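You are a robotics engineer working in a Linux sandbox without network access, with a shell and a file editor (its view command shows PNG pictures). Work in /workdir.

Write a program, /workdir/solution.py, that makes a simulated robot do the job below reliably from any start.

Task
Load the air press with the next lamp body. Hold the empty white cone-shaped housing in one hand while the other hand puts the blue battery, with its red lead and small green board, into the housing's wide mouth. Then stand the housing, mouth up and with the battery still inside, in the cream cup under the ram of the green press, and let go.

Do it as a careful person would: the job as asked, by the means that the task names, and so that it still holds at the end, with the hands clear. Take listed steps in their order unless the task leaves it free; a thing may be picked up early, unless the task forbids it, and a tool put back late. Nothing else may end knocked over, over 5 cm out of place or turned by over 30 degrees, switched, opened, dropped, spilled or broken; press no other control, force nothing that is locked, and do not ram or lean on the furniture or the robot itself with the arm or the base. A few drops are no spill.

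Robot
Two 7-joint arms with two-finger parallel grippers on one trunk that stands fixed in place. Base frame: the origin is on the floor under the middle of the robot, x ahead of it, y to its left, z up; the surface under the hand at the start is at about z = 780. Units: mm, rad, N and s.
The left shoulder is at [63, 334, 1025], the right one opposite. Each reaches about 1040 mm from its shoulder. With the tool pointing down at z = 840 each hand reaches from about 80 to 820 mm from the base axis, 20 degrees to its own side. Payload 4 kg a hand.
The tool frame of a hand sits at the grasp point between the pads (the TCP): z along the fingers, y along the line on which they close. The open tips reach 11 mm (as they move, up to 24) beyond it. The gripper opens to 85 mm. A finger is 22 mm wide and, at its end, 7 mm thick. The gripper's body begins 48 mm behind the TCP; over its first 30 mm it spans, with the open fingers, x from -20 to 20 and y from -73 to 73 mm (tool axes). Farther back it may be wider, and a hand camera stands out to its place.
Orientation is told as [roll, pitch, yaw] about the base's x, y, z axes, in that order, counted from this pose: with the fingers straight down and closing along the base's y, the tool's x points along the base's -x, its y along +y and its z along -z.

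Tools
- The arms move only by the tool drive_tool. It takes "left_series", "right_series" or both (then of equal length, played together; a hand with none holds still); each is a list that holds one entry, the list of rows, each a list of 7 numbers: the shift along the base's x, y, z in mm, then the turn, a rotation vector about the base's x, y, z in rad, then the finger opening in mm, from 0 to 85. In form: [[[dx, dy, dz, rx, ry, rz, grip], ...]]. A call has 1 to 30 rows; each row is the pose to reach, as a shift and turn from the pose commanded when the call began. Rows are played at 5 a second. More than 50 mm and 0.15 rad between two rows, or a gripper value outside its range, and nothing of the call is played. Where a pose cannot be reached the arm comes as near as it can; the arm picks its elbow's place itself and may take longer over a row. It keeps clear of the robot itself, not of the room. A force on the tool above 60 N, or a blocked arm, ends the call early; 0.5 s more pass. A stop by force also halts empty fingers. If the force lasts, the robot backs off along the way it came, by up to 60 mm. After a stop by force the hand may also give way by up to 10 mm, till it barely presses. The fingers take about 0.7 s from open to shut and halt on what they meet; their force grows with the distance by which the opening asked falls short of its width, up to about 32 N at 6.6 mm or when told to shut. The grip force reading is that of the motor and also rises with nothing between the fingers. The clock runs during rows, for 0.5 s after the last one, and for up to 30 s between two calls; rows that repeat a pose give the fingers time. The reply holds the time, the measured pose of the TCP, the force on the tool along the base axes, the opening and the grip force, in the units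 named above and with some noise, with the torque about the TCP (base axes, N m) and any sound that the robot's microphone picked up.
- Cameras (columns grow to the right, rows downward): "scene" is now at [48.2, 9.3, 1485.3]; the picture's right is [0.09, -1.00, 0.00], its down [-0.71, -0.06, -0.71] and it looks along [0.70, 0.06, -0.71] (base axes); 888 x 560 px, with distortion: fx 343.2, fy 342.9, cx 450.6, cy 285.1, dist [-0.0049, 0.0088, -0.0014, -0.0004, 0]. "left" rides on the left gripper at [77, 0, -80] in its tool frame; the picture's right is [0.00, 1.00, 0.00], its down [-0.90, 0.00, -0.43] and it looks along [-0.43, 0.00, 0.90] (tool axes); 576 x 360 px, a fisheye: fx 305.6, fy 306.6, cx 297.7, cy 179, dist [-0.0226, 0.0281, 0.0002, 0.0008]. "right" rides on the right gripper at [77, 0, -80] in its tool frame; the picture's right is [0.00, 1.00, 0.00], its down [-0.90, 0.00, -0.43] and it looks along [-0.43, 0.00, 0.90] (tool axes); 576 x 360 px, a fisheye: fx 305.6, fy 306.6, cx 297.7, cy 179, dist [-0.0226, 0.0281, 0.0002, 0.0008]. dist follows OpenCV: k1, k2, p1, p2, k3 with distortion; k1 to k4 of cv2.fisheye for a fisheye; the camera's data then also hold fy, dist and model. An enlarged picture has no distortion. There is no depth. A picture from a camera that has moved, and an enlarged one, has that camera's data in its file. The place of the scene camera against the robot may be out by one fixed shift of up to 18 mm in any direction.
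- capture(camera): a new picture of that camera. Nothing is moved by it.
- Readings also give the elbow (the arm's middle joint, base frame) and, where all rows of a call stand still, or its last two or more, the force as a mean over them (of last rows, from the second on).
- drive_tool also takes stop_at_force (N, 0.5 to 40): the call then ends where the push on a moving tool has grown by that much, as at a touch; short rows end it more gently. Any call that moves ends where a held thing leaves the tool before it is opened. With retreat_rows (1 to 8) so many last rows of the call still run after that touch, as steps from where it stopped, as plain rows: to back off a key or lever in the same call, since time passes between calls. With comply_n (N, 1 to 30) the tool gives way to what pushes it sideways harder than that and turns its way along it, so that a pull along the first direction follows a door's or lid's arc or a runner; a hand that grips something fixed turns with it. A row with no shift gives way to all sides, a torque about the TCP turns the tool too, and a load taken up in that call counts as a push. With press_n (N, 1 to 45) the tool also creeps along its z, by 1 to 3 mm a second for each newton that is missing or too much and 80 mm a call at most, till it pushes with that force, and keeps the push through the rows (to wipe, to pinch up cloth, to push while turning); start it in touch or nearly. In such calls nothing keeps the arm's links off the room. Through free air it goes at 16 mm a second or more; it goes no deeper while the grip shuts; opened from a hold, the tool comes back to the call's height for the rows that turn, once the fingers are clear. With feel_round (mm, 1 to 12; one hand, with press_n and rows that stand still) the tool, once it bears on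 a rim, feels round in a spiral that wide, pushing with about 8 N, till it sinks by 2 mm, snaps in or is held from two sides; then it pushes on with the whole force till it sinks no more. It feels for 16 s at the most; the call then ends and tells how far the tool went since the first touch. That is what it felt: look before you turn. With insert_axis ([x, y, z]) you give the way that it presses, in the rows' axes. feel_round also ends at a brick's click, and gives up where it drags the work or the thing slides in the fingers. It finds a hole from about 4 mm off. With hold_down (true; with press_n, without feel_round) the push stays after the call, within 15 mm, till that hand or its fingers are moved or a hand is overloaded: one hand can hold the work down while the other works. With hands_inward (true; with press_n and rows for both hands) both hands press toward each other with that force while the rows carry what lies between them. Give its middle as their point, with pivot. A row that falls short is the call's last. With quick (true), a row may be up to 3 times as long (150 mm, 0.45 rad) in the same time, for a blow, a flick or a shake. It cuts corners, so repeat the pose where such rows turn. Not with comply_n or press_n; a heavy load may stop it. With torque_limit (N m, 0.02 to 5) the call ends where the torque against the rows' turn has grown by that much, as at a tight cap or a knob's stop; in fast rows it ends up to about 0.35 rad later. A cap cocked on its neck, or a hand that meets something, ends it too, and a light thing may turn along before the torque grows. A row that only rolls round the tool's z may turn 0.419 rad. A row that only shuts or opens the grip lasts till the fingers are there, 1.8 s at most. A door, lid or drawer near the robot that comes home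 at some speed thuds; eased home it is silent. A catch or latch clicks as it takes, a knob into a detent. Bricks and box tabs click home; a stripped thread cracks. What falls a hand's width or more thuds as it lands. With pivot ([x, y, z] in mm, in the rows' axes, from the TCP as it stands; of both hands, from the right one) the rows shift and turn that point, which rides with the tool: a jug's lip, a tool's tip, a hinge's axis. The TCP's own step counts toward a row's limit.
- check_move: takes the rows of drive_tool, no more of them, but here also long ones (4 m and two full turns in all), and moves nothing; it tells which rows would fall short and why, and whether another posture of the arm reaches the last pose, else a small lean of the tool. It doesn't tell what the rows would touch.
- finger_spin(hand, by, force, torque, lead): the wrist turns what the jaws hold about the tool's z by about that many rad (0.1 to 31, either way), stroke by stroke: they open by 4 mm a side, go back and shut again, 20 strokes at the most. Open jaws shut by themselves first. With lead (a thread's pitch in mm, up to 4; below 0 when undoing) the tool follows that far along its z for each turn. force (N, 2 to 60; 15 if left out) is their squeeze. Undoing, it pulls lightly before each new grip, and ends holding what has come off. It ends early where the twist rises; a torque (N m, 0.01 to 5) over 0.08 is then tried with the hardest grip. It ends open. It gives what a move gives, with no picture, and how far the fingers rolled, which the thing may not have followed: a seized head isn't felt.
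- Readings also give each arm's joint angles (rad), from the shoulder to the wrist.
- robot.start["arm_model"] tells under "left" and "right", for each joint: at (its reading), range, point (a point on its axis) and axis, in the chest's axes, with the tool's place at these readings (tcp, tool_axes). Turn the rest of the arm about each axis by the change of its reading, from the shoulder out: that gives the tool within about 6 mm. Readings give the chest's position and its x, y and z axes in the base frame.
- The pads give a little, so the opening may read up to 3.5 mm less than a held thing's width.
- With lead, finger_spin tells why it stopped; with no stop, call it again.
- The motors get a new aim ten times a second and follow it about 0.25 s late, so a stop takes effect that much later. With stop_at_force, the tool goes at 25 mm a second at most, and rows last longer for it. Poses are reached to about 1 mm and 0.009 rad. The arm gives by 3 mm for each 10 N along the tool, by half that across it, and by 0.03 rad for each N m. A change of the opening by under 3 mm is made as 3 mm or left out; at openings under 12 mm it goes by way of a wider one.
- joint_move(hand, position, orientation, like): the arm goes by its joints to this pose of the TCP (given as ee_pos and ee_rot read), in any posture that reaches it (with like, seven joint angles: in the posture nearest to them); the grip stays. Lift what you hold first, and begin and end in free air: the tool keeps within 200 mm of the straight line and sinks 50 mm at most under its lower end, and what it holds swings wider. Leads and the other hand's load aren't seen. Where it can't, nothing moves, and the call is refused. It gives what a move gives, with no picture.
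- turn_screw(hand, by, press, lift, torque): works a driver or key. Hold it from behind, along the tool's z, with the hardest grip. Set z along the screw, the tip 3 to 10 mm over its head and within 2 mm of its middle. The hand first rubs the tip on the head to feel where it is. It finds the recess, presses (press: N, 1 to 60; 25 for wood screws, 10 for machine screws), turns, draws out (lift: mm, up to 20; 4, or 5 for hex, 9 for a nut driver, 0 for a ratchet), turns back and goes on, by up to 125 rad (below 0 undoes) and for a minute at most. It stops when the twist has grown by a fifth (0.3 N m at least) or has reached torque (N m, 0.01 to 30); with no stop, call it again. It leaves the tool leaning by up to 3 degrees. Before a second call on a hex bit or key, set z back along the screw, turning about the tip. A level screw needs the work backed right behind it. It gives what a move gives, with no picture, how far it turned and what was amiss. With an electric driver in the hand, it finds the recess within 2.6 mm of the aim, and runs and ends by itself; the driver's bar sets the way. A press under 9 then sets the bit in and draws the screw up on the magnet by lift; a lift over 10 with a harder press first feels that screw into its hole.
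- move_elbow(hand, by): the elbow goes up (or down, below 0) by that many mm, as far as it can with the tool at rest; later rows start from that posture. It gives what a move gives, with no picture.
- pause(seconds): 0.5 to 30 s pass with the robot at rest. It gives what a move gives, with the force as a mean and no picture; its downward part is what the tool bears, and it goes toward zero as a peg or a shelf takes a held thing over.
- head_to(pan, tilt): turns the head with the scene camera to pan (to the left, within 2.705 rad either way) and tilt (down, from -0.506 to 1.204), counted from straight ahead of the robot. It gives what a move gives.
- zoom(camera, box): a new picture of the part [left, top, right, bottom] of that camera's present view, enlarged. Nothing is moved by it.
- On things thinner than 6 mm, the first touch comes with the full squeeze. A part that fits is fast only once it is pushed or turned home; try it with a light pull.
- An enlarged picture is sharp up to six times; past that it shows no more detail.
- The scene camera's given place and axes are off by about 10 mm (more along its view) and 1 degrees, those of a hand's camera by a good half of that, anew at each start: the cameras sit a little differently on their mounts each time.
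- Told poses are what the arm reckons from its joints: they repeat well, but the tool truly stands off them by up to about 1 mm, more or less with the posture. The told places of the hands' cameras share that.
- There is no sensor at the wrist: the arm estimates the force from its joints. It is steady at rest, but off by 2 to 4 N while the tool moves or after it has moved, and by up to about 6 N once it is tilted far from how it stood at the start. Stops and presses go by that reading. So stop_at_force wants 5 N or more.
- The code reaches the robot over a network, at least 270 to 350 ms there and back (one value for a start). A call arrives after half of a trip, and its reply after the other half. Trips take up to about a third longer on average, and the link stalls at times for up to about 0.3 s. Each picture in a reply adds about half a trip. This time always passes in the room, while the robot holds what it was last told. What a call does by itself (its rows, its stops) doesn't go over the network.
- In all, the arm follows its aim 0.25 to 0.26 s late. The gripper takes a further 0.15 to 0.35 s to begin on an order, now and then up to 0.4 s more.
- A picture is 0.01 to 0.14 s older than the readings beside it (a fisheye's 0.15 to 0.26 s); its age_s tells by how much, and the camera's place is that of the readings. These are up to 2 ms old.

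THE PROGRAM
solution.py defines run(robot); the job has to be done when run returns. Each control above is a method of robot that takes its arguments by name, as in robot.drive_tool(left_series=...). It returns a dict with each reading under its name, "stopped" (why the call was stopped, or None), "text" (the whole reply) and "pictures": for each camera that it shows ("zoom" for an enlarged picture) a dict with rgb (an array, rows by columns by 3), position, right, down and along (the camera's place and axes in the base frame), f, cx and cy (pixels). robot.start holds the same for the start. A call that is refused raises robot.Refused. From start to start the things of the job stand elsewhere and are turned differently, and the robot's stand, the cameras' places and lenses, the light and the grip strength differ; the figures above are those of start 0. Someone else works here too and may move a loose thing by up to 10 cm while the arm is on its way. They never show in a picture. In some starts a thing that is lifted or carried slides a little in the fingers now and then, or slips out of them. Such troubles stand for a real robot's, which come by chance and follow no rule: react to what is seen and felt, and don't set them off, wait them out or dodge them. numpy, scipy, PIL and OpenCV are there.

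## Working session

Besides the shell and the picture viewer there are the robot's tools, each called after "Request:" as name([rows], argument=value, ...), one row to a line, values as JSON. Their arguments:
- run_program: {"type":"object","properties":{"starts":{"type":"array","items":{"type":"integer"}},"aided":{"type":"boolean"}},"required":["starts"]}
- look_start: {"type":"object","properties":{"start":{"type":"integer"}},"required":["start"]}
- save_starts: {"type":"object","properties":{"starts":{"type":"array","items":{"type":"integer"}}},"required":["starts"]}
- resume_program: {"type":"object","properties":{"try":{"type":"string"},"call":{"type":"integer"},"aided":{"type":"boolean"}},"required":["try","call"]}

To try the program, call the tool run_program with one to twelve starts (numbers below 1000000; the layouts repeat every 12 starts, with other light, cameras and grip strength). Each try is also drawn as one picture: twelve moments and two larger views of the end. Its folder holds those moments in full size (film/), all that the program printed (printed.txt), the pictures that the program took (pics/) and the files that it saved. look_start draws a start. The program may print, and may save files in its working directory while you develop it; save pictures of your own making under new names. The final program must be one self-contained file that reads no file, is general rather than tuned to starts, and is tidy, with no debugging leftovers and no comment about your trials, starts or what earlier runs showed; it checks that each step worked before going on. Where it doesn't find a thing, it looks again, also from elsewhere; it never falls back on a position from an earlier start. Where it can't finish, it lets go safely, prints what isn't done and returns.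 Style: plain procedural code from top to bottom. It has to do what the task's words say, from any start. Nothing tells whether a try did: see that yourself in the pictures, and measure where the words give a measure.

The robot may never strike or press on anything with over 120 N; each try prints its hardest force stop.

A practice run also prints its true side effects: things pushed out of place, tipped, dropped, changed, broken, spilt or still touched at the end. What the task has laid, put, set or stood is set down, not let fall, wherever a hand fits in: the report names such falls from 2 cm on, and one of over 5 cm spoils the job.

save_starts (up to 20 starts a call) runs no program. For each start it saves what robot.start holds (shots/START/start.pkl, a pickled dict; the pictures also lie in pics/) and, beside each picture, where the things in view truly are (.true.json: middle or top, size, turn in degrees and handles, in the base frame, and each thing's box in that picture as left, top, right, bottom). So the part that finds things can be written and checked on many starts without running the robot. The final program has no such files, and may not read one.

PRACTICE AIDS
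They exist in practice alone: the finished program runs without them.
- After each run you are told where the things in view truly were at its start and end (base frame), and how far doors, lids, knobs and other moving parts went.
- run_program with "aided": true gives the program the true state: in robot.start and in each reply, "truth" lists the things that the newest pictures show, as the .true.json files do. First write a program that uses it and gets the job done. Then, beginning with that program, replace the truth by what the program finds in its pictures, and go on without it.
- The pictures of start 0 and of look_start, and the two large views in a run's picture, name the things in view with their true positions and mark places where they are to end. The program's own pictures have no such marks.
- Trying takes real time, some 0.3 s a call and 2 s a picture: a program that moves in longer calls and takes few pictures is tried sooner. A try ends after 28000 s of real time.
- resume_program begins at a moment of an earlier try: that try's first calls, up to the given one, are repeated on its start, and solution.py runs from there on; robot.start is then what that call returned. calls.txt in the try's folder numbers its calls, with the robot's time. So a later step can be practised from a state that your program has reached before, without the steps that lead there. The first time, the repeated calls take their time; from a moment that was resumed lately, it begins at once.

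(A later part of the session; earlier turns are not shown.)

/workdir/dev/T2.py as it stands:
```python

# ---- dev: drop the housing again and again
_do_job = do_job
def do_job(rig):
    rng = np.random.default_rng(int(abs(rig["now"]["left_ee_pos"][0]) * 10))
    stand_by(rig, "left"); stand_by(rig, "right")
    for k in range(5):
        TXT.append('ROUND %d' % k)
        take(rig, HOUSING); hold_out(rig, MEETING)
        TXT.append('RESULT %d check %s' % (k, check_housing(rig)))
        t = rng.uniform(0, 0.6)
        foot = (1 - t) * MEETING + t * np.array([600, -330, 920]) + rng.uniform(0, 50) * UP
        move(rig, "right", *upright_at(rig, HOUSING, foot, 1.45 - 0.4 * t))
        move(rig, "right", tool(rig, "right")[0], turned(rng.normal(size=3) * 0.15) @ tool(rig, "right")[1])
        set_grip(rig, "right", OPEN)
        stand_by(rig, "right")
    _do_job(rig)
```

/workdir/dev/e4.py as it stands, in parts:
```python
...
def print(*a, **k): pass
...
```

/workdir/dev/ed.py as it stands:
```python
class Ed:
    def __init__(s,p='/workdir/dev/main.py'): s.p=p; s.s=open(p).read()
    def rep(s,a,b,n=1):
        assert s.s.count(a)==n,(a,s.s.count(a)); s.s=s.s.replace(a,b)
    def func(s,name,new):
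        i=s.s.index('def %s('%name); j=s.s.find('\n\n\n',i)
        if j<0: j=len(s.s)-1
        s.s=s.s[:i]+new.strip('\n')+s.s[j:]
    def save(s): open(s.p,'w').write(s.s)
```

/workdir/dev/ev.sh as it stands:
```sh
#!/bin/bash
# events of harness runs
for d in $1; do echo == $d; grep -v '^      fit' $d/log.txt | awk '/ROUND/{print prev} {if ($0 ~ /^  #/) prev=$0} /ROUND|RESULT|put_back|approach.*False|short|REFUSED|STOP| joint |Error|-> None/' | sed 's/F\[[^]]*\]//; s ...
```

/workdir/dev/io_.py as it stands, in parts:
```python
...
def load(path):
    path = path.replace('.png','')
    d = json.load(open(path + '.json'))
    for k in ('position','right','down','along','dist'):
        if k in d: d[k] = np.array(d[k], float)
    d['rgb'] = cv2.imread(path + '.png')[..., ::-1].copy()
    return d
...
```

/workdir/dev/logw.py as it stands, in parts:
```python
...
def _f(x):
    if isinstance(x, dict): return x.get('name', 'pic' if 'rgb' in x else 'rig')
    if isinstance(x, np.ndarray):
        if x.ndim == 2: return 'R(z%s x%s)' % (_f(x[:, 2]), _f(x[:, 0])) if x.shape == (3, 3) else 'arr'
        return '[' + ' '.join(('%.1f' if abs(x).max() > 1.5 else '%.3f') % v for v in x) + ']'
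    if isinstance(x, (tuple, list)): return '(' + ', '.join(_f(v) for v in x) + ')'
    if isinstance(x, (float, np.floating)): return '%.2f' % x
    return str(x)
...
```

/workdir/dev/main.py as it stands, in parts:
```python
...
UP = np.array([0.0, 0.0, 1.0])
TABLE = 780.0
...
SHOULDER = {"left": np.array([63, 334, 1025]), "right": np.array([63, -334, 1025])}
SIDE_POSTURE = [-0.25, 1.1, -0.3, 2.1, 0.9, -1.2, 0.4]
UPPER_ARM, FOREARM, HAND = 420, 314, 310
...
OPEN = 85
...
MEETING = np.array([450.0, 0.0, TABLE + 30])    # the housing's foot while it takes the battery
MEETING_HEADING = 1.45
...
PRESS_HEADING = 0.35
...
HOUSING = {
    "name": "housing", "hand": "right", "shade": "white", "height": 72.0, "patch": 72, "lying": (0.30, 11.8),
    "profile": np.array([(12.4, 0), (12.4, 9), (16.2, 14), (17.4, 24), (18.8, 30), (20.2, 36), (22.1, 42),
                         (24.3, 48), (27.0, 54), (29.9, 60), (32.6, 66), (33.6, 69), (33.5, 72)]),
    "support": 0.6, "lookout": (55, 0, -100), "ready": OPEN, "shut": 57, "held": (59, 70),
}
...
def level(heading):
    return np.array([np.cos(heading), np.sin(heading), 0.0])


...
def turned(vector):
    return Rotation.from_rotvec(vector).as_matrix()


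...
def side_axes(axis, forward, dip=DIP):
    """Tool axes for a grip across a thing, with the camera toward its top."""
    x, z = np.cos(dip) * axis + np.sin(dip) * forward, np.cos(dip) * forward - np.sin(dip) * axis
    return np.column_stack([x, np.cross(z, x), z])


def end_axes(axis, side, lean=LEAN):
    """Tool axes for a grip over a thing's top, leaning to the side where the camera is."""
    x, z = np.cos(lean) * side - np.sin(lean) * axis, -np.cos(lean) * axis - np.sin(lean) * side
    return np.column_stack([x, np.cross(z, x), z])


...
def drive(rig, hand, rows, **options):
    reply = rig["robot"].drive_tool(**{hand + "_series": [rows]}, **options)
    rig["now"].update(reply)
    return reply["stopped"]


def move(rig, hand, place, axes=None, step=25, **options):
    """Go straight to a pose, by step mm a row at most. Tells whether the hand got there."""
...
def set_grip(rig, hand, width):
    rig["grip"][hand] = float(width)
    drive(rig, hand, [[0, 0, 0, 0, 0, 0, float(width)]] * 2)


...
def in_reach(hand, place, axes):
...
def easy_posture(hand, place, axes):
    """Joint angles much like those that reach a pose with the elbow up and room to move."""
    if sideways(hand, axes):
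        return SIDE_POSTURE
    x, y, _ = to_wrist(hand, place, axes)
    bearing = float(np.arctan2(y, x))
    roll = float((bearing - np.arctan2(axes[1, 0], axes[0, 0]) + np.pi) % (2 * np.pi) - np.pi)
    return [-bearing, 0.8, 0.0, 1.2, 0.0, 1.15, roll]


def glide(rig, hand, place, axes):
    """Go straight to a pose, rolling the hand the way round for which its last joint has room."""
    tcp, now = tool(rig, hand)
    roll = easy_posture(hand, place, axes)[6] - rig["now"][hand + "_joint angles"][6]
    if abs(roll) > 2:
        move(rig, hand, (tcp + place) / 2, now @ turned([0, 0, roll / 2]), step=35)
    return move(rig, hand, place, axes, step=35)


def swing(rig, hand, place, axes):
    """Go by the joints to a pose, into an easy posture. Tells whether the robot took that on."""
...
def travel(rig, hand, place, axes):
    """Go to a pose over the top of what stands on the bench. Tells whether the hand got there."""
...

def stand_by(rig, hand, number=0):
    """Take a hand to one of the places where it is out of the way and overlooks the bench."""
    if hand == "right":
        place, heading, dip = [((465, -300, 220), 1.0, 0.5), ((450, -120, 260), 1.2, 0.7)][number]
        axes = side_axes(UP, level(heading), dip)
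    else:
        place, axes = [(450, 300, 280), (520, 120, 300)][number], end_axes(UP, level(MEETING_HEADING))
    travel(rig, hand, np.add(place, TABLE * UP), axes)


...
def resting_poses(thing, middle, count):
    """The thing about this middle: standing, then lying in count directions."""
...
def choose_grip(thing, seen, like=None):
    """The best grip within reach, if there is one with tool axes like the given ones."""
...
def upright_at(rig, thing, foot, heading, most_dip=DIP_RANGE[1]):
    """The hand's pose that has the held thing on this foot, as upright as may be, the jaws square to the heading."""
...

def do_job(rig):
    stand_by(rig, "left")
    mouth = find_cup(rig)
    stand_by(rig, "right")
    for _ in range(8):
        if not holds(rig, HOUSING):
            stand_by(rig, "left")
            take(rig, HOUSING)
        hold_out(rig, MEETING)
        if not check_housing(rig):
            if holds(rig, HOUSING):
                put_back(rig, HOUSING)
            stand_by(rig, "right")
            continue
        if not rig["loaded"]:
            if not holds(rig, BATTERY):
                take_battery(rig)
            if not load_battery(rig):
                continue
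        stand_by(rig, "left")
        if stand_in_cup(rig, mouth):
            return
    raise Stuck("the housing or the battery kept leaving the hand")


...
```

```bash
cd /workdir; python3 - <<'E'
import pickle,glob,numpy as np
np.set_printoptions(precision=1,suppress=True)
seen={}
for f in sorted(glob.glob('runs/0[01]*/log.pkl')):
    L=pickle.load(open(f,'rb')); s=L[0][2]
    if s['clock']>0 or '015_' in f: continue
    j=[(kw['hand'],np.array(r[kw['hand']+'_joint angles'])) for n,kw,r in L if n=='joint_move'][:2]
    k=str([(h,q.round(1)+0) for h,q in j])
    seen.setdefault(k,[]).append((f.split('/')[1],np.array(s['right_joint angles'])[:3]))
for k,v in seen.items(): print(len(v),k,[x for x in v if abs(x[1][0])>1 or x[1][1]<0])
E
dev/ev.sh 'runs/015*' 160 36; head -12 runs/015_start42/log.txt | cut -c1-120
```

```text
3 [('right', array([ 0.1,  0.4,  0.6,  2.3,  1.7, -1.3, -0.5])), ('left', array([-0.1,  0.6, -0.2,  1.3, -0.3,  1.2, -1.6]))] []
2 [('right', array([ 0.1,  0.4,  0.6,  2.3,  1.7, -1.3, -0.5])), ('left', array([-0.1,  0.6, -0.2,  1.3, -0.2,  1.2, -1.6]))] []
1 [('right', array([ 0.1,  0.4,  0.6,  2.3,  1.7, -1.3, -0.5])), ('left', array([ 0.1,  0.6, -0.3,  1.3, -0.1,  1.2, -1.8]))] [('006_start11', array([ 2. , -0.7,  1.3]))]
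1 [('right', array([ 0.1,  0.4,  0.6,  2.3,  1.7, -1.3, -0.5])), ('left', array([ 0. ,  0.7, -0.2,  1.1, -0.2,  1.3, -1.6]))] []
1 [('right', array([ 0.1,  0.4,  0.6,  2.3,  1.7, -1.3, -0.5])), ('left', array([ 0. ,  0.9, -0.2,  0.8, -0.2,  1.4, -1.7]))] [('006_start2', array([ 2. , -0.5,  1.2]))]
1 [('right', array([ 0.1,  0.4,  0.7,  2.3,  1.7, -1.4, -0.5])), ('left', array([ 0. ,  0.7, -0.2,  1.1, -0.2,  1.3, -1.7]))] [('006_start4', array([ 2. , -0.4,  1.2]))]
1 [('right', array([ 0.1,  0.4,  0.7,  2.3,  1.7, -1.3, -0.5])), ('left', array([ 0.1,  0.8, -0.3,  1. , -0.2,  1.3, -1.8]))] [('006_start7', array([ 2. , -0.5,  1.2]))]
1 [('right', array([ 0.1,  0.4,  0.6,  2.3,  1.7, -1.3, -0.5])), ('left', array([-0.1,  0.9, -0.1,  0.8, -0.3,  1.5, -1.5]))] []
1 [('right', array([ 0.1,  0.4,  0.6,  2.3,  1.7, -1.3, -0.5])), ('left', array([ 0. ,  0.6, -0.3,  1.3, -0.2,  1.2, -1.7]))] []
2 [('right', array([ 0.1,  0.4,  0.6,  2.3,  1.7, -1.3, -0.5])), ('left', array([ 0. ,  0.6, -0.2,  1.2, -0.2,  1.2, -1.6]))] []
1 [('right', array([ 0.1,  0.4,  0.6,  2.3,  1.7, -1.3, -0.5])), ('left', array([ 0.1,  0.7, -0.3,  1.2, -0.2,  1.2, -1.8]))] [('007_start11', array([ 2. , -0.7,  1.3]))]
1 [('right', array([ 0.1,  0.4,  0.7,  2.3,  1.7, -1.3, -0.5])), ('left', array([ 0. ,  0.8, -0.2,  1. , -0.2,  1.3, -1.7]))] [('007_start4', array([ 2. , -0.4,  1.2]))]
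1 [('right', array([ 0.1,  0.4,  0.7,  2.3,  1.7, -1.3, -0.5])), ('left', array([ 0.1,  0.8, -0.2,  0.9, -0.2,  1.3, -1.8]))] [('007_start7', array([ 2. , -0.5,  1.2]))]
1 [('right', array([ 0.1,  0.4,  0.6,  2.3,  1.7, -1.3, -0.5])), ('left', array([-0.1,  0.9, -0.1,  0.7, -0.3,  1.5, -1.6]))] []
3 [('left', array([-0.3,  0.3, -0.2,  1.6, -0.3,  1.4, -1.2])), ('right', array([-0.7,  0.3,  0.1,  2.3,  2. , -1.2, -0.5]))] [('008_start21', array([ 2.2, -0.5,  1.3])), ('008_start23', array([ 2. , -0.4,  1.3]))]
1 [('left', array([-0.4,  0.3, -0.2,  1.6, -0.3,  1.4, -1.2])), ('right', array([-0.6,  0.4,  0.1,  2.2,  1.9, -1.2, -0.6]))] []
9 [('left', array([-0.4,  0.3, -0.2,  1.6, -0.3,  1.4, -1.3])), ('right', array([-0.6,  0.4,  0. ,  2.2,  1.9, -1.2, -0.6]))] [('009_start23', array([ 2. , -0.4,  1.3]))]
7 [('left', array([-0.4,  0.3, -0.2,  1.6, -0.3,  1.4, -1.2])), ('right', array([-0.6,  0.4,  0. ,  2.2,  1.9, -1.2, -0.6]))] [('009_start24', array([ 2.4, -0.4,  1.6])), ('010_start35', array([ 1.9, -0.5,  1. ]))]
3 [('left', array([-0.4,  0.3, -0.2,  1.6, -0.3,  1.4, -1.2])), ('right', array([-0.7,  0.4,  0. ,  2.2,  1.9, -1.2, -0.6]))] []
4 [('left', array([-0.4,  0.3, -0.2,  1.6, -0.3,  1.4, -1.3])), ('right', array([-0.7,  0.4,  0. ,  2.2,  1.9, -1.2, -0.6]))] []
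1 [('left', array([-0.3,  0.3, -0.2,  1.6, -0.3,  1.4, -1.2])), ('right', array([-0.6,  0.4,  0.1,  2.2,  1.9, -1.2, -0.6]))] [('009_start31', array([ 2.2, -0.5,  1.2]))]
4 [('left', array([-0.3,  0.3, -0.2,  1.6, -0.3,  1.4, -1.2])), ('right', array([-0.6,  0.4,  0. ,  2.2,  1.9, -1.2, -0.6]))] []
2 [('left', array([-0.6,  0.3, -0.5,  1.6, -0.2,  1.4, -1.3])), ('right', array([-0.6,  0.4,  0. ,  2.2,  1.9, -1.2, -0.6]))] []
== runs/015_start42
  #3 14s drive right [503.3, -114.3, 1077.2] w85.1 g0.1  q-0.1 1.1 -1.9 1.2 1.2 2.1 3.1  SHORT f[480.0, -50.0, 816.0] t0 b[650.0, 150.0, 812.0] t0
  #4 16s drive right [503.1, -113.6, 1075.7] w85.1 g0.1  q-0.1 1.1 -1.9 1.2 1.2 2.0 3.1  SHORT f[480.0, -50.0, 816.0] t0 b[650.0, 150.0, 812.0] t0
  #5 17s drive right [501.9, -113.6, 1074.8] w85.1 g0.0  q-0.1 1.1 -1.9 1.2 1.2 2.0 3.1  SHORT f[480.0, -50.0, 816.0] t0 b[650.0, 150.0, 812.0] t0
  #6 18s drive right [501.5, -111.9, 1073.3] w85.1 g0.1  q-0.1 1.1 -1.9 1.2 1.2 2.1 3.1  SHORT f[480.0, -50.0, 816.0] t0 b[650.0, 150.0, 812.0] t0
  #7 19s drive right [500.7, -113.2, 1072.3] w85.1 g0.0  q-0.1 1.1 -1.9 1.2 1.2 2.0 3.1  SHORT f[480.0, -50.0, 816.0] t0 b[650.0, 150.0, 812.0] t0
  #8 20s drive right [499.2, -114.2, 1071.0] w85.1 g0.0  q-0.1 1.1 -1.9 1.2 1.2 2.0 3.1  SHORT f[480.0, -50.0, 816.0] t0 b[650.0, 150.0, 812.0] t0
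  #9 32s joint right [464.6, -299.9, 1000.2] w85.1 g0.0  q-0.6 0.4 0.0 2.2 1.9 -1.2 -0.6   | f[480.0, -50.0, 816.0] t0 b[650.0, 150.0, 812.0] t0
  #9 32s joint right [464.6, -299.9, 1000.2] w85.1 g0.0  q-0.6 0.4 0.0 2.2 1.9 -1.2 -0.6   | f[480.0, -50.0, 816.0] t0 b[650.0, 150.0, 812.0] t0
ROUND 0
RESULT 0 check True
  #32 66s drive right [465.9, -299.3, 1000.3] w84.8 g0.0  q-0.7 0.4 -0.0 2.2 1.9 -1.2 -0.6   | f[450.0, -34.0, 802.0] t74 b[650.0, 150.0, 812.0] t0
ROUND 1
RESULT 1 check True
  #61 124s drive right [464.7, -299.9, 1000.0] w85.1 g0.0  q-0.3 0.4 0.5 2.2 1.9 -1.4 -0.5   | f[476.0, -192.0, 802.0] t74 b[650.0, 150.0, 812.0] t0
ROUND 2
  #81 164s drive right [502.5, -139.3, 980.1] w62.7 g18.2  q1.0 1.2 1.9 1.3 -1.1 2.1 -3.1  SHORT f[528.0, -152.0, 973.0] t76 b[650.0, 150.0, 812.0] t0
  #82 165s drive right [502.5, -139.5, 980.2] w62.7 g18.3  q1.0 1.2 1.9 1.3 -1.1 2.1 -3.1  SHORT f[528.0, -153.0, 973.0] t76 b[650.0, 150.0, 812.0] t0
  #83 166s drive right [502.6, -140.6, 978.9] w62.7 g18.0  q1.0 1.2 1.9 1.4 -1.1 2.0 -3.1  SHORT f[527.0, -154.0, 972.0] t76 b[650.0, 150.0, 812.0] t0
  #84 167s drive right [502.6, -140.9, 978.9] w62.7 g18.2  q1.0 1.2 1.9 1.4 -1.2 2.0 -3.1  SHORT f[527.0, -154.0, 972.0] t76 b[650.0, 150.0, 812.0] t0
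  #85 168s drive right [502.6, -140.9, 979.0] w62.7 g17.3  q1.0 1.2 1.9 1.4 -1.2 2.0 -3.1  SHORT f[527.0, -154.0, 972.0] t76 b[650.0, 150.0, 812.0] t0
  #86 169s drive right [501.0, -140.5, 978.1] w62.7 g17.6  q1.0 1.2 1.9 1.4 -1.2 2.0 -3.1  SHORT f[526.0, -154.0, 971.0] t76 b[650.0, 150.0, 812.0] t0
  REFUSED joint_move {'hand': 'right', 'position': [450.39, -0.36, 980.0], 'orientation': [0.02, 1.4, -1.67], 'like': [-0.25, 1.1, -0.3, 2.1, 0.9, -1.2, 0.4]} i
RESULT 2 check True
  #89 172s drive right [501.3, -141.9, 977.8] w62.7 g18.2  q1.0 1.2 1.9 1.4 -1.2 2.0 -3.1  SHORT f[526.0, -155.0, 971.0] t75 b[650.0, 150.0, 812.0] t0
  #92 176s drive right [502.3, -141.5, 977.3] w84.8 g0.0  q1.0 1.2 1.9 1.4 -1.2 2.0 -3.1  SHORT f[364.0, -86.0, 802.0] t74 b[650.0, 150.0, 812.0] t0
  #93 177s drive right [502.3, -141.5, 977.3] w84.8 g0.1  q1.0 1.2 1.9 1.4 -1.2 2.0 -3.1  SHORT f[364.0, -86.0, 802.0] t74 b[650.0, 150.0, 812.0] t0
  #94 178s drive right [501.8, -141.7, 976.9] w84.8 g0.2  q1.0 1.2 1.9 1.4 -1.2 2.0 -3.1  SHORT f[364.0, -86.0, 802.0] t74 b[650.0, 150.0, 812.0] t0
  #95 179s drive right [501.6, -142.5, 976.2] w84.8 g0.1  q1.0 1.2 1.9 1.4 -1.2 2.0 -3.1  SHORT f[364.0, -86.0, 802.0] t74 b[650.0, 150.0, 812.0] t0
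  #96 181s drive right [500.4, -143.7, 976.3] w84.8 g0.1  q1.0 1.2 1.9 1.4 -1.2 2.0 -3.1  SHORT f[364.0, -86.0, 802.0] t74 b[650.0, 150.0, 812.0] t0
  #97 182s drive right [498.7, -148.9, 975.5] w84.8 g0.1  q1.0 1.2 1.9 1.5 -1.2 2.0 -3.1  SHORT f[364.0, -86.0, 802.0] t74 b[650.0, 150.0, 812.0] t0
  #98 196s joint right [465.1, -299.8, 999.6] w84.8 g0.0  q-0.6 0.4 0.0 2.2 1.9 -1.2 -0.6   | f[364.0, -86.0, 802.0] t74 b[650.0, 150.0, 812.0] t0
  #98 196s joint right [465.1, -299.8, 999.6] w84.8 g0.0  q-0.6 0.4 0.0 2.2 1.9 -1.2 -0.6   | f[364.0, -86.0, 802.0] t74 b[650.0, 150.0, 812.0] t0
ROUND 3
RESULT 3 check True
  #127 249s drive right [465.2, -300.4, 999.8] w85.1 g0.1  q-0.3 0.4 0.5 2.2 1.9 -1.4 -0.5   | f[474.0, -142.0, 802.0] t74 b[650.0, 150.0, 812.0] t0
ROUND 4
== runs/015_start43
  #3 14s drive right [534.0, -152.4, 1035.6] w85.3 g0.0  q-0.2 1.2 -2.0 1.2 1.3 2.0 3.1  SHORT f[530.0, -150.0, 816.0] t0 b[700.0, 50.0, 812.0] t0
  #4 15s drive right [533.2, -151.6, 1035.6] w85.3 g0.1  q-0.2 1.2 -2.0 1.2 1.3 2.0 3.1  SHORT f[530.0, -150.0, 816.0] t0 b[700.0, 50.0, 812.0] t0
  #5 16s drive right [532.3, -150.7, 1034.1] w85.3 g0.1  q-0.2 1.2 -2.0 1.2 1.3 2.0 3.1  SHORT f[530.0, -150.0, 816.0] t0 b[700.0, 50.0, 812.0] t0
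  #6 17s drive right [532.2, -149.9, 1033.1] w85.3 g0.0  q-0.2 1.2 -2.0 1.3 1.3 2.1 3.1  SHORT f[530.0, -150.0, 816.0] t0 b[700.0, 50.0, 812.0] t0
  #7 18s drive right [529.9, -150.0, 1033.1] w85.3 g0.0  q-0.2 1.2 -2.0 1.3 1.3 2.0 3.1  SHORT f[530.0, -150.0, 816.0] t0 b[700.0, 50.0, 812.0] t0
  #8 19s drive right [528.4, -150.7, 1032.7] w85.3 g0.0  q-0.2 1.2 -2.0 1.3 1.3 2.0 3.1  SHORT f[530.0, -150.0, 816.0] t0 b[700.0, 50.0, 812.0] t0
  #9 31s joint right [464.8, -299.7, 999.8] w85.3 g0.1  q-0.6 0.4 0.0 2.2 1.9 -1.2 -0.6   | f[530.0, -150.0, 816.0] t0 b[700.0, 50.0, 812.0] t0
  #9 31s joint right [464.8, -299.7, 999.8] w85.3 g0.1  q-0.6 0.4 0.0 2.2 1.9 -1.2 -0.6   | f[530.0, -150.0, 816.0] t0 b[700.0, 50.0, 812.0] t0
ROUND 0
RESULT 0 check True
  #32 63s drive right [464.7, -300.4, 999.9] w85.3 g0.1  q-0.7 0.4 -0.1 2.2 1.9 -1.2 -0.6   | f[425.0, -58.0, 802.0] t74 b[700.0, 50.0, 812.0] t0
ROUND 1
  #53 103s drive right [508.6, -28.2, 979.6] w62.4 g23.8  q0.1 1.3 -1.9 1.1 1.3 2.0 3.1  SHORT f[519.0, -2.0, 973.0] t77 b[700.0, 50.0, 812.0] t0
  #54 104s drive right [508.5, -28.2, 979.6] w62.4 g24.8  q0.1 1.3 -1.9 1.1 1.3 2.0 3.1  SHORT f[519.0, -2.0, 973.0] t77 b[700.0, 50.0, 812.0] t0
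  #55 105s drive right [507.5, -28.3, 978.7] w62.4 g24.2  q0.1 1.3 -1.9 1.1 1.3 2.0 3.1  SHORT f[517.0, -2.0, 972.0] t77 b[700.0, 50.0, 812.0] t0
  #56 106s drive right [506.3, -28.0, 978.8] w62.4 g23.4  q0.1 1.3 -1.9 1.1 1.3 2.0 3.1  SHORT f[516.0, -2.0, 972.0] t77 b[700.0, 50.0, 812.0] t0
RESULT 1 check True
  #65 124s drive right [464.7, -300.3, 1000.2] w85.3 g0.1  q-1.5 1.2 -1.6 2.2 0.4 0.5 0.9   | f[458.0, -96.0, 802.0] t74 b[700.0, 50.0, 812.0] t0
ROUND 2
  #71 138s drive right [590.1, -8.7, 979.8] w85.3 g0.0  q0.1 1.3 -2.0 1.1 -1.5 -1.9 3.1  SHORT f[458.0, -96.0, 802.0] t74 b[700.0, 50.0, 812.0] t0
  #72 139s drive right [588.3, -9.6, 979.9] w85.3 g0.0  q0.1 1.3 -1.9 1.1 -1.5 -1.9 3.1  SHORT f[458.0, -96.0, 802.0] t74 b[700.0, 50.0, 812.0] t0
  #73 154s joint right [376.5, -69.2, 979.7] w85.3 g0.1  q-0.2 0.9 -1.6 1.6 -2.3 -1.5 -1.9   | f[458.0, -96.0, 802.0] t74 b[700.0, 50.0, 812.0] t0
  #86 176s drive right [612.8, -4.4, 979.8] w61.1 g20.1  q0.5 0.7 -0.1 1.0 -3.1 -1.2 -3.1  SHORT f[591.0, -21.0, 969.0] t72 b[700.0, 50.0, 812.0] t0
  #87 177s drive right [612.7, -4.7, 979.6] w61.1 g19.0  q0.5 0.7 -0.1 1.0 -3.1 -1.2 -3.1  SHORT f[591.0, -22.0, 969.0] t72 b[700.0, 50.0, 812.0] t0
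  #88 178s drive right [615.6, -5.9, 980.8] w61.1 g19.4  q0.4 0.6 -0.2 1.4 -3.1 -0.8 -3.1  SHORT f[596.0, -21.0, 964.0] t58 b[700.0, 50.0, 812.0] t0
  #89 180s drive right [615.7, -5.9, 980.3] w61.1 g19.5  q0.4 0.6 -0.2 1.4 -3.1 -0.8 -3.1  SHORT f[596.0, -21.0, 964.0] t58 b[700.0, 50.0, 812.0] t0
RESULT 2 check True
  #99 199s drive right [464.9, -299.8, 1001.6] w85.3 g0.1  q-1.5 1.3 -1.7 2.2 -2.5 -0.5 -2.5   | f[547.0, -87.0, 802.0] t74 b[700.0, 50.0, 812.0] t0
ROUND 3
  #103 206s drive right [519.7, -195.5, 992.1] w85.3 g0.1  q-1.1 1.0 -1.4 2.2 -3.0 -0.1 -3.1  SHORT f[547.0, -87.0, 802.0] t74 b[700.0, 50.0, 812.0] t0
  #104 209s drive right [610.7, -18.6, 982.4] w85.3 g0.0  q0.2 0.7 -0.3 2.2 -3.0 1.1 -3.1  SHORT f[547.0, -87.0, 802.0] t74 b[700.0, 50.0, 812.0] t0
  #105 210s drive right [611.6, -18.8, 982.2] w85.3 g0.1  q0.2 0.7 -0.3 2.2 -3.1 1.1 -3.1  SHORT f[547.0, -87.0, 802.0] t74 b[700.0, 50.0, 812.0] t0
  #106 211s drive right [611.8, -18.0, 982.6] w85.3 g0.0  q0.2 0.7 -0.3 2.2 -3.1 1.0 -3.0  SHORT f[547.0, -87.0, 802.0] t74 b[700.0, 50.0, 812.0] t0
  #107 212s drive right [611.7, -20.7, 983.2] w85.3 g0.0  q0.2 0.7 -0.3 2.2 -3.1 1.0 -3.1  SHORT f[547.0, -87.0, 802.0] t74 b[700.0, 50.0, 812.0] t0
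  #108 214s drive right [601.5, -29.7, 982.9] w85.3 g0.0  q0.2 0.4 -0.3 2.0 -3.1 0.2 -3.1  SHORT f[547.0, -87.0, 802.0] t74 b[700.0, 50.0, 812.0] t0
  #109 225s joint right [579.9, -48.3, 979.7] w85.3 g0.1  q0.2 0.7 -0.6 1.2 0.4 1.2 -0.1   | f[547.0, -87.0, 802.0] t74 b[700.0, 50.0, 812.0] t0
  #1 5s drive left [445.1, 216.4, 1097.8] w85.1 g0.1 F[2.1, 0.8, 0.1] q0.2 0.2 -0.1 1.4 0.0 1.5 0.9   | f[480.0, -50.0, 
  #2 11s drive left [450.1, 300.1, 1060.5] w85.1 g0.1 F[2.2, -0.3, 0.1] q0.1 0.3 0.3 1.6 -0.4 1.5 -1.1   | f[480.0, -50.
  #3 14s drive right [503.3, -114.3, 1077.2] w85.1 g0.1 F[-1.5, 3.3, 2.4] q-0.1 1.1 -1.9 1.2 1.2 2.1 3.1  ['right hand o
  #4 16s drive right [503.1, -113.6, 1075.7] w85.1 g0.1 F[-1.6, 3.1, 2.6] q-0.1 1.1 -1.9 1.2 1.2 2.0 3.1  ['right hand o
  #5 17s drive right [501.9, -113.6, 1074.8] w85.1 g0.0 F[-0.3, 2.9, 2.5] q-0.1 1.1 -1.9 1.2 1.2 2.0 3.1  ['right hand o
  #6 18s drive right [501.5, -111.9, 1073.3] w85.1 g0.1 F[0.0, 2.3, 2.1] q-0.1 1.1 -1.9 1.2 1.2 2.1 3.1  ['right hand ou
  #7 19s drive right [500.7, -113.2, 1072.3] w85.1 g0.0 F[0.8, 0.0, 1.9] q-0.1 1.1 -1.9 1.2 1.2 2.0 3.1  ['right hand ou
  #8 20s drive right [499.2, -114.2, 1071.0] w85.1 g0.0 F[-1.1, 2.4, 0.6] q-0.1 1.1 -1.9 1.2 1.2 2.0 3.1  ['right hand o
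  #9 32s joint right [464.6, -299.9, 1000.2] w85.1 g0.0 F[-0.8, 4.8, -3.4] q-0.6 0.4 0.0 2.2 1.9 -1.2 -0.6   | f[480.0, 
ROUND 0
      fit#12 ([476.7 -51.5 784.3], [-0.000 -0.000 1.000], 0.91)
      fit#12 ([467.3 -43.6 782.0], [0.862 -0.412 0.296], 0.25)
```

```bash
cd /workdir; python3 - <<'E'
import pickle, numpy as np
s=pickle.load(open('shots/0/start.pkl','rb'))
for h in ('left','right'): print(h,np.array(s['arm_model'][h]['axis']).round(2)[[0,2,4,6]].tolist())
E
PYTHONPATH=dev python3 - <<'E'
from ed import Ed
e=Ed()
e.rep('''SIDE_POSTURE = [''','''MIRROR = {"left": 1, "right": -1}        # the way that an arm's first and last joints count
SIDE_POSTURE = [''')
e.rep('return [-bearing, 0.8, 0.0, 1.2, 0.0, 1.15, roll]','return [-MIRROR[hand] * bearing, 0.8, 0.0, 1.2, 0.0, 1.15, MIRROR[hand] * roll]')
e.rep('now @ turned([0, 0, roll / 2])','now @ turned([0, 0, MIRROR[hand] * roll / 2])')
e.func('stand_by','''
def waiting_pose(hand, number=0):
    """One of the poses in which a hand is out of the way and overlooks the bench."""
    if hand == "right":
        place, heading, dip = [((465, -300, 220), 1.0, 0.5), ((450, -120, 260), 1.2, 0.7)][number]
        return TABLE * UP + place, side_axes(UP, level(heading), dip)
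    return TABLE * UP + [(450, 300, 280), (520, 120, 300)][number], end_axes(UP, level(MEETING_HEADING))


def stand_by(rig, hand, number=0):
    travel(rig, hand, *waiting_pose(hand, number))
''')
e.rep('''def do_job(rig):
    stand_by(rig, "left")
''','''def do_job(rig):
    for hand in ("left", "right"):
        if not swing(rig, hand, *waiting_pose(hand)):
            stand_by(rig, hand)
''')
e.save()
for n in ('T1','T2'):
    s=open('dev/%s.py'%n).read()
    s=s.replace('''    stand_by(rig, "left"); stand_by(rig, "right")\n''','''    for hand in ("left", "right"): swing(rig, hand, *waiting_pose(hand))\n''')
    open('dev/%s.py'%n,'w').write(s)
E
cat dev/main.py dev/logw.py dev/T2.py > solution.py; python3 -c "import ast;ast.parse(open('solution.py').read())"
```

```text
left [[0.0, 0.0, -1.0], [0.14, -0.1, 0.99], [0.78, -0.6, 0.16], [0.0, -0.0, -1.0]]
right [[0.0, 0.0, 1.0], [-0.23, 0.11, -0.97], [-0.84, -0.52, -0.12], [-0.0, -0.0, 1.0]]
```

Request:
run_program(starts=[42,43], aided=true)

```text
start 42: the program ran to its end; ended at 413 s after 226 calls; force stops 0; side effects: fitted was dropped, not set down; picture: runs/016_start42/film.png
truly, at the start (base frame, mm): fitted housing middle [480.0, -50.0, 816.0], turned -90.0 degrees; battery middle [650.0, 150.0, 812.0], turned -90.0 degrees; press nest top [726.0, -296.0, 871.0], turned -78.0 degrees; press ram middle [726.0, -296.0, 1079.0], slid to 0.0 (shut 0.0, open 105.0); driver board middle [650.0, 138.0, 834.0], turned to 0.0 degrees (shut 0.0, open 170.0); green press button middle [646.0, -191.0, 857.0], slid to -0.0 (shut 0.0, open 5.0); thin nylon block middle [655.0, -278.0, 840.0], turned -78.0 degrees
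truly, at the end (base frame, mm): fitted housing middle [726.0, -296.0, 907.0], turned 33.0 degrees; battery middle [721.0, -297.0, 909.0], turned -156.0 degrees; press nest top [726.0, -296.0, 871.0], turned -78.0 degrees; battery lead middle [706.0, -304.0, 946.0], turned to 0.8 degrees (shut 0.0, open 110.0); battery lead middle [715.0, -303.0, 949.0], turned to 0.8 degrees (shut 0.0, open 110.0); driver board middle [707.0, -302.0, 928.0], turned to 0.8 degrees (shut 0.0, open 170.0); battery lead middle [723.0, -300.0, 949.0], turned to -0.1 degrees (shut 0.0, open 110.0); battery lead middle [724.0, -296.0, 945.0], turned to 0.4 degrees (shut 0.0, open 110.0); press ram middle [726.0, -296.0, 1079.0], slid to 0.0 (shut 0.0, open 105.0); thin nylon block middle [655.0, -278.0, 840.0], turned -78.0 degrees; green press button middle [646.0, -191.0, 857.0], slid to -0.0 (shut 0.0, open 5.0); air hose middle [783.0, -266.0, 913.0]; thick nylon block middle [783.0, -266.0, 848.0], turned -78.0 degrees; red air valve lever middle [855.0, -530.0, 885.0], turned to 0.0 degrees (shut 0.0, open 90.0)
truly, parts that move: press ram slides from 0 (shut) to 105 (open) mm: 0 at the start, 0 to 0 on the way, 0 at the end; driver board turns from 0 (shut) to 170 (open) degrees: 0 at the start, 0 to 1.2 on the way, 0.8 at the end; green press button slides from 0 (shut) to 5 (open) mm: -0 at the start, -0 to -0 on the way, -0 at the end; battery lead turns from 0 (shut) to 110 (open) degrees: 0.2 at the start, 0.2 to 0.2 on the way, 0.2 at the end; battery lead turns from 0 (shut) to 110 (open) degrees: 0.3 at the start, 0.3 to 0.3 on the way, 0.3 at the end; battery lead turns from 0 (shut) to 110 (open) degrees: -0 at the start, -0 to -0 on the way, -0 at the end; battery lead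 turns from 0 (shut) to 110 (open) degrees: 0 at the start, 0 to 0 on the way, 0 at the end; battery lead turns from 0 (shut) to 110 (open) degrees: 0.3 at the start, 0.3 to 0.3 on the way, 0.3 at the end
The housing stands in the cup of the press with the battery inside.

start 43: the program ran to its end; ended at 402 s after 226 calls; force stops 0; side effects: none; picture: runs/016_start43/film.png
truly, at the start (base frame, mm): fitted housing middle [530.0, -150.0, 816.0], turned -90.0 degrees; battery middle [700.0, 50.0, 812.0], turned -90.0 degrees; press nest top [776.0, -396.0, 871.0], turned -78.0 degrees; green press button middle [696.0, -291.0, 857.0], slid to -0.0 (shut 0.0, open 5.0); press ram middle [776.0, -396.0, 1079.0], slid to 0.0 (shut 0.0, open 105.0); thin nylon block middle [705.0, -378.0, 840.0], turned -78.0 degrees; air hose middle [833.0, -366.0, 913.0]; thick nylon block middle [833.0, -366.0, 848.0], turned -78.0 degrees
truly, at the end (base frame, mm): fitted housing middle [776.0, -396.0, 907.0], turned -28.0 degrees; battery middle [771.0, -395.0, 910.0], turned -155.0 degrees; press nest top [776.0, -396.0, 871.0], turned -78.0 degrees; battery lead middle [755.0, -401.0, 947.0], turned to 0.2 degrees (shut 0.0, open 110.0); battery lead middle [764.0, -400.0, 950.0], turned to 1.0 degrees (shut 0.0, open 110.0); driver board middle [757.0, -400.0, 929.0], turned to 0.9 degrees (shut 0.0, open 170.0); battery lead middle [773.0, -396.0, 950.0], turned to -0.1 degrees (shut 0.0, open 110.0); battery lead middle [773.0, -393.0, 946.0], turned to 0.9 degrees (shut 0.0, open 110.0); press ram middle [776.0, -396.0, 1079.0], slid to 0.0 (shut 0.0, open 105.0); thin nylon block middle [705.0, -378.0, 840.0], turned -78.0 degrees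; green press button middle [696.0, -291.0, 857.0], slid to -0.0 (shut 0.0, open 5.0); air hose middle [833.0, -366.0, 913.0]; thick nylon block middle [833.0, -366.0, 848.0], turned -78.0 degrees; red air valve lever middle [905.0, -630.0, 885.0], turned to 0.0 degrees (shut 0.0, open 90.0)
truly, parts that move: green press button slides from 0 (shut) to 5 (open) mm: -0 at the start, -0 to -0 on the way, -0 at the end; press ram slides from 0 (shut) to 105 (open) mm: 0 at the start, 0 to 0 on the way, 0 at the end; driver board turns from 0 (shut) to 170 (open) degrees: 0 at the start, 0 to 0.9 on the way, 0.9 at the end; battery lead turns from 0 (shut) to 110 (open) degrees: 0.3 at the start, 0.3 to 0.3 on the way, 0.3 at the end; battery lead turns from 0 (shut) to 110 (open) degrees: 0.3 at the start, 0.3 to 0.3 on the way, 0.3 at the end; battery lead turns from 0 (shut) to 110 (open) degrees: 0.2 at the start, 0.2 to 0.2 on the way, 0.2 at the end; battery lead turns from 0 (shut) to 110 (open) degrees: -0 at the start, -0 to -0 on the way, -0 at the end; battery lead turns from 0 (shut) to 110 (open) degrees: 0 at the start, 0 to 0 on the way, 0 at the end
The housing stands in the cup of the press with the battery inside.
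```

```bash
cd /workdir; dev/ev.sh 'runs/016*' 140 20 | grep -v 'ROUND\|RESULT'; cat > dev/t16.py <<'E'
import sys,glob,json; sys.path.insert(0,'dev')
import numpy as np, main as M
H=set()
for f in glob.glob('shots/*/*scene*.true.json')+glob.glob('shots/*/pics/*scene*.true.json'):
    for t in json.load(open(f)) if isinstance(json.load(open(f)),list) else json.load(open(f))['things']:
        if t['name']=='fitted housing': H.add(tuple(t['centre'][:2]))
print(sorted(H))
def ok(thing,seen):
    p,a=M.choose_grip(thing,seen); h=thing['hand']
    return all(M.in_reach(h,s,a) for s in (p,p-55*a[:,2])),a
for name,thing,off in (('housing',M.HOUSING,(0,0)),('battery',M.BATTERY,(170,200))):
    bad=[];n=0
    for h in H:
        for r in (0,50,75,100):
            for an in np.arange(0,6.28,0.3927):
                f=np.r_[np.add(h,off)+r*M.level(an)[:2],780]
                for b in ([-1.57] if name=='housing' else [-1.57,-1.0,-2.1]):
                    n+=1
                    if not ok(thing,(f,M.UP,M.level(b)))[0]: bad.append((*f[:2].round(0),b))
    print(name,n,len(bad),bad[:20])
    bad=[];n=0;fetch=0
    for x in np.arange(400,801,50):
        for y in np.arange(-250,251,50):
            if name=='housing' and (x>700 or y>100): continue
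            if name=='battery' and y<-50: continue
            for an in np.arange(0,6.28,0.5236):
                f,a=M.resting_poses(thing,np.array([x,y,0.]),12)[1+int(round(an/0.5236))]
                g,ax=ok(thing,(f,a,None)); n+=1
                if not g: bad.append((x,y,round(an,1)))
                fetch+= name=='battery' and a@ax[:,2]>0
    print(name,'lying',n,len(bad),fetch,[tuple(map(float,b)) for b in bad[::max(1,len(bad)//15)]])
E
python3 dev/t16.py
```

```text
== runs/016_start42
  #1 12s joint left [449.7, 300.3, 1060.3] w85.1 g0.1  q-0.6 0.3 -0.5 1.6 -0.2 1.4 -1.3   | f[480.0, -50.0, 816.0] t0 b[650.0, 150.0, 812.0]
  #2 24s joint right [465.1, -299.9, 1000.0] w85.1 g0.0  q-0.6 0.4 0.0 2.2 1.9 -1.2 -0.6   | f[480.0, -50.0, 816.0] t0 b[650.0, 150.0, 812.0
  #2 24s joint right [465.1, -299.9, 1000.0] w85.1 g0.0  q-0.6 0.4 0.0 2.2 1.9 -1.2 -0.6   | f[480.0, -50.0, 816.0] t0 b[650.0, 150.0, 812.0
  #25 57s drive right [465.1, -300.7, 1000.3] w84.8 g0.1  q-0.7 0.4 -0.0 2.2 1.9 -1.2 -0.6   | f[465.0, -26.0, 802.0] t74 b[650.0, 150.0, 81
  #54 112s drive right [464.8, -300.4, 1000.4] w85.1 g0.0  q-0.3 0.4 0.4 2.2 1.9 -1.4 -0.5   | f[472.0, -159.0, 802.0] t74 b[650.0, 150.0, 8
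  #85 173s drive right [465.2, -299.6, 1000.5] w85.1 g0.0  q-0.2 0.4 0.6 2.2 1.9 -1.5 -0.5   | f[515.0, -134.0, 802.0] t74 b[650.0, 150.0, 8
  #114 231s drive right [465.4, -300.3, 1000.0] w85.1 g0.1  q-0.3 0.4 0.4 2.2 1.9 -1.4 -0.6   | f[531.0, -149.0, 816.0] t0 b[650.0, 150.0, 8
  #138 267s joint left [449.7, 300.3, 1060.3] w85.1 g0.0  q-0.5 0.3 -0.5 1.6 -0.2 1.4 -1.3   | f[462.0, -76.0, 802.0] t74 b[650.0, 150.0, 81
  #139 268s joint right [465.2, -300.1, 1000.2] w85.1 g0.0  q-0.3 0.4 0.4 2.2 1.9 -1.4 -0.6   | f[462.0, -76.0, 802.0] t74 b[650.0, 150.0, 8
== runs/016_start43
  #1 12s joint left [449.9, 300.3, 1059.5] w85.3 g0.1  q-0.5 0.3 -0.5 1.6 -0.2 1.4 -1.3   | f[530.0, -150.0, 816.0] t0 b[700.0, 50.0, 812.0]
  #2 22s joint right [465.2, -300.2, 999.8] w85.3 g0.1  q-0.6 0.4 0.0 2.2 1.9 -1.2 -0.6   | f[530.0, -150.0, 816.0] t0 b[700.0, 50.0, 812.0]
  #2 22s joint right [465.2, -300.2, 999.8] w85.3 g0.1  q-0.6 0.4 0.0 2.2 1.9 -1.2 -0.6   | f[530.0, -150.0, 816.0] t0 b[700.0, 50.0, 812.0]
  #25 54s drive right [464.9, -299.5, 1000.4] w85.3 g0.1  q-0.7 0.4 -0.0 2.2 1.9 -1.2 -0.6   | f[428.0, -38.0, 802.0] t74 b[700.0, 50.0, 812
  #55 113s drive right [464.6, -300.6, 1000.0] w84.8 g0.0  q-0.4 0.4 0.4 2.2 1.9 -1.3 -0.5   | f[455.0, -98.0, 802.0] t74 b[700.0, 50.0, 812
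  #85 172s drive right [464.6, -301.1, 1000.5] w85.3 g0.0  q-0.2 0.4 0.6 2.2 1.9 -1.4 -0.5   | f[480.0, -61.0, 802.0] t74 b[700.0, 50.0, 812
  #114 224s drive right [464.0, -300.6, 1000.4] w85.3 g0.0  q-0.2 0.4 0.7 2.2 1.8 -1.5 -0.5   | f[538.0, -195.0, 816.0] t0 b[700.0, 50.0, 81
  #138 259s joint left [449.8, 300.2, 1059.6] w85.3 g0.2  q-0.6 0.3 -0.5 1.6 -0.2 1.4 -1.3   | f[406.0, 9.0, 802.0] t74 b[700.0, 50.0, 812.0
  #139 260s joint right [465.0, -299.8, 999.5] w85.3 g0.1  q-0.3 0.4 0.5 2.2 1.9 -1.4 -0.5   | f[406.0, 9.0, 802.0] t74 b[700.0, 50.0, 812.0
[(480.0, -150.0), (480.0, -100.0), (480.0, -50.0), (530.0, -150.0), (530.0, -100.0), (530.0, -50.0), (580.0, -100.0), (580.0, 0.0)]
housing 512 0 []
housing lying 672 69 0 [(600.0, 100.0, 2.6), (600.0, 100.0, 4.7), (650.0, 50.0, 3.1), (650.0, 50.0, 5.2), (650.0, 100.0, 1.6), (650.0, 100.0, 3.7), (650.0, 100.0, 5.8), (700.0, -50.0, 2.6), (700.0, -50.0, 4.7), (700.0, 0.0, 1.6), (700.0, 0.0, 3.7), (700.0, 0.0, 5.8), (700.0, 50.0, 1.6), (700.0, 50.0, 3.7), (700.0, 50.0, 5.8), (700.0, 100.0, 1.6), (700.0, 100.0, 3.7), (700.0, 100.0, 5.8)]
battery 1536 0 []
battery lying 756 46 99 [(650.0, -50.0, 1.0), (700.0, -50.0, 4.2), (750.0, -50.0, 0.5), (750.0, -50.0, 4.7), (750.0, 0.0, 4.7), (750.0, 100.0, 1.0), (800.0, -50.0, 1.0), (800.0, -50.0, 4.2), (800.0, 0.0, 0.5), (800.0, 0.0, 4.2), (800.0, 50.0, 1.6), (800.0, 100.0, 1.0), (800.0, 100.0, 4.7), (800.0, 150.0, 4.2), (800.0, 200.0, 1.6), (800.0, 250.0, 4.7)]
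```

```bash
cd /workdir; cat > dev/T3.py <<'E'

# ---- dev: stale sightings, and one drop of the loaded housing
_sight, _stand = sight, stand_in_cup
FAKE = {}
def sight(rig, camera, thing, before=None):
    if 'rng' not in FAKE: FAKE['rng'] = np.random.default_rng(int(abs(rig["robot"].start["left_ee_pos"][0]) * 10) + SEED)
    rng, name = FAKE['rng'], thing["name"]
    if name not in FAKE:
        seen = _sight(rig, camera, thing, before)
        if seen is None: return None
        FAKE[name] = [int(rng.integers(2, 4)), (seen[0] + rng.uniform(70, 100) * level(rng.uniform(0, 6.28)), *seen[1:])]
        TXT.append('RESULT fake %s %s' % (name, _f(FAKE[name])))
    if FAKE[name][0] > 0:
        FAKE[name][0] -= 1
        return FAKE[name][1]
    return _sight(rig, camera, thing, before)
def stand_in_cup(rig, mouth):
    if 'dropped' in FAKE: return _stand(rig, mouth)
    FAKE['dropped'] = True
    t = FAKE['rng'].uniform(0, 0.7)
    foot = (1 - t) * MEETING + t * (mouth - 130 * level(PRESS_HEADING)); foot[2] = min(918, 810 + 300 * t)
    move(rig, "right", *upright_at(rig, HOUSING, foot, 1.45 - 1.1 * t))
    set_grip(rig, "right", OPEN); rig["grip"]["right"] = 57.0
    drive(rig, "right", [[0, 0, 30, 0, 0, 0, 85]] * 2)
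    set_grip(rig, "right", 57)
    TXT.append('ROUND dropped')
    return _stand(rig, mouth)
SEED = 0
E
cat dev/main.py dev/logw.py dev/T3.py > solution.py; python3 -c "import ast;ast.parse(open('solution.py').read())"
```

```text
(no output)
```

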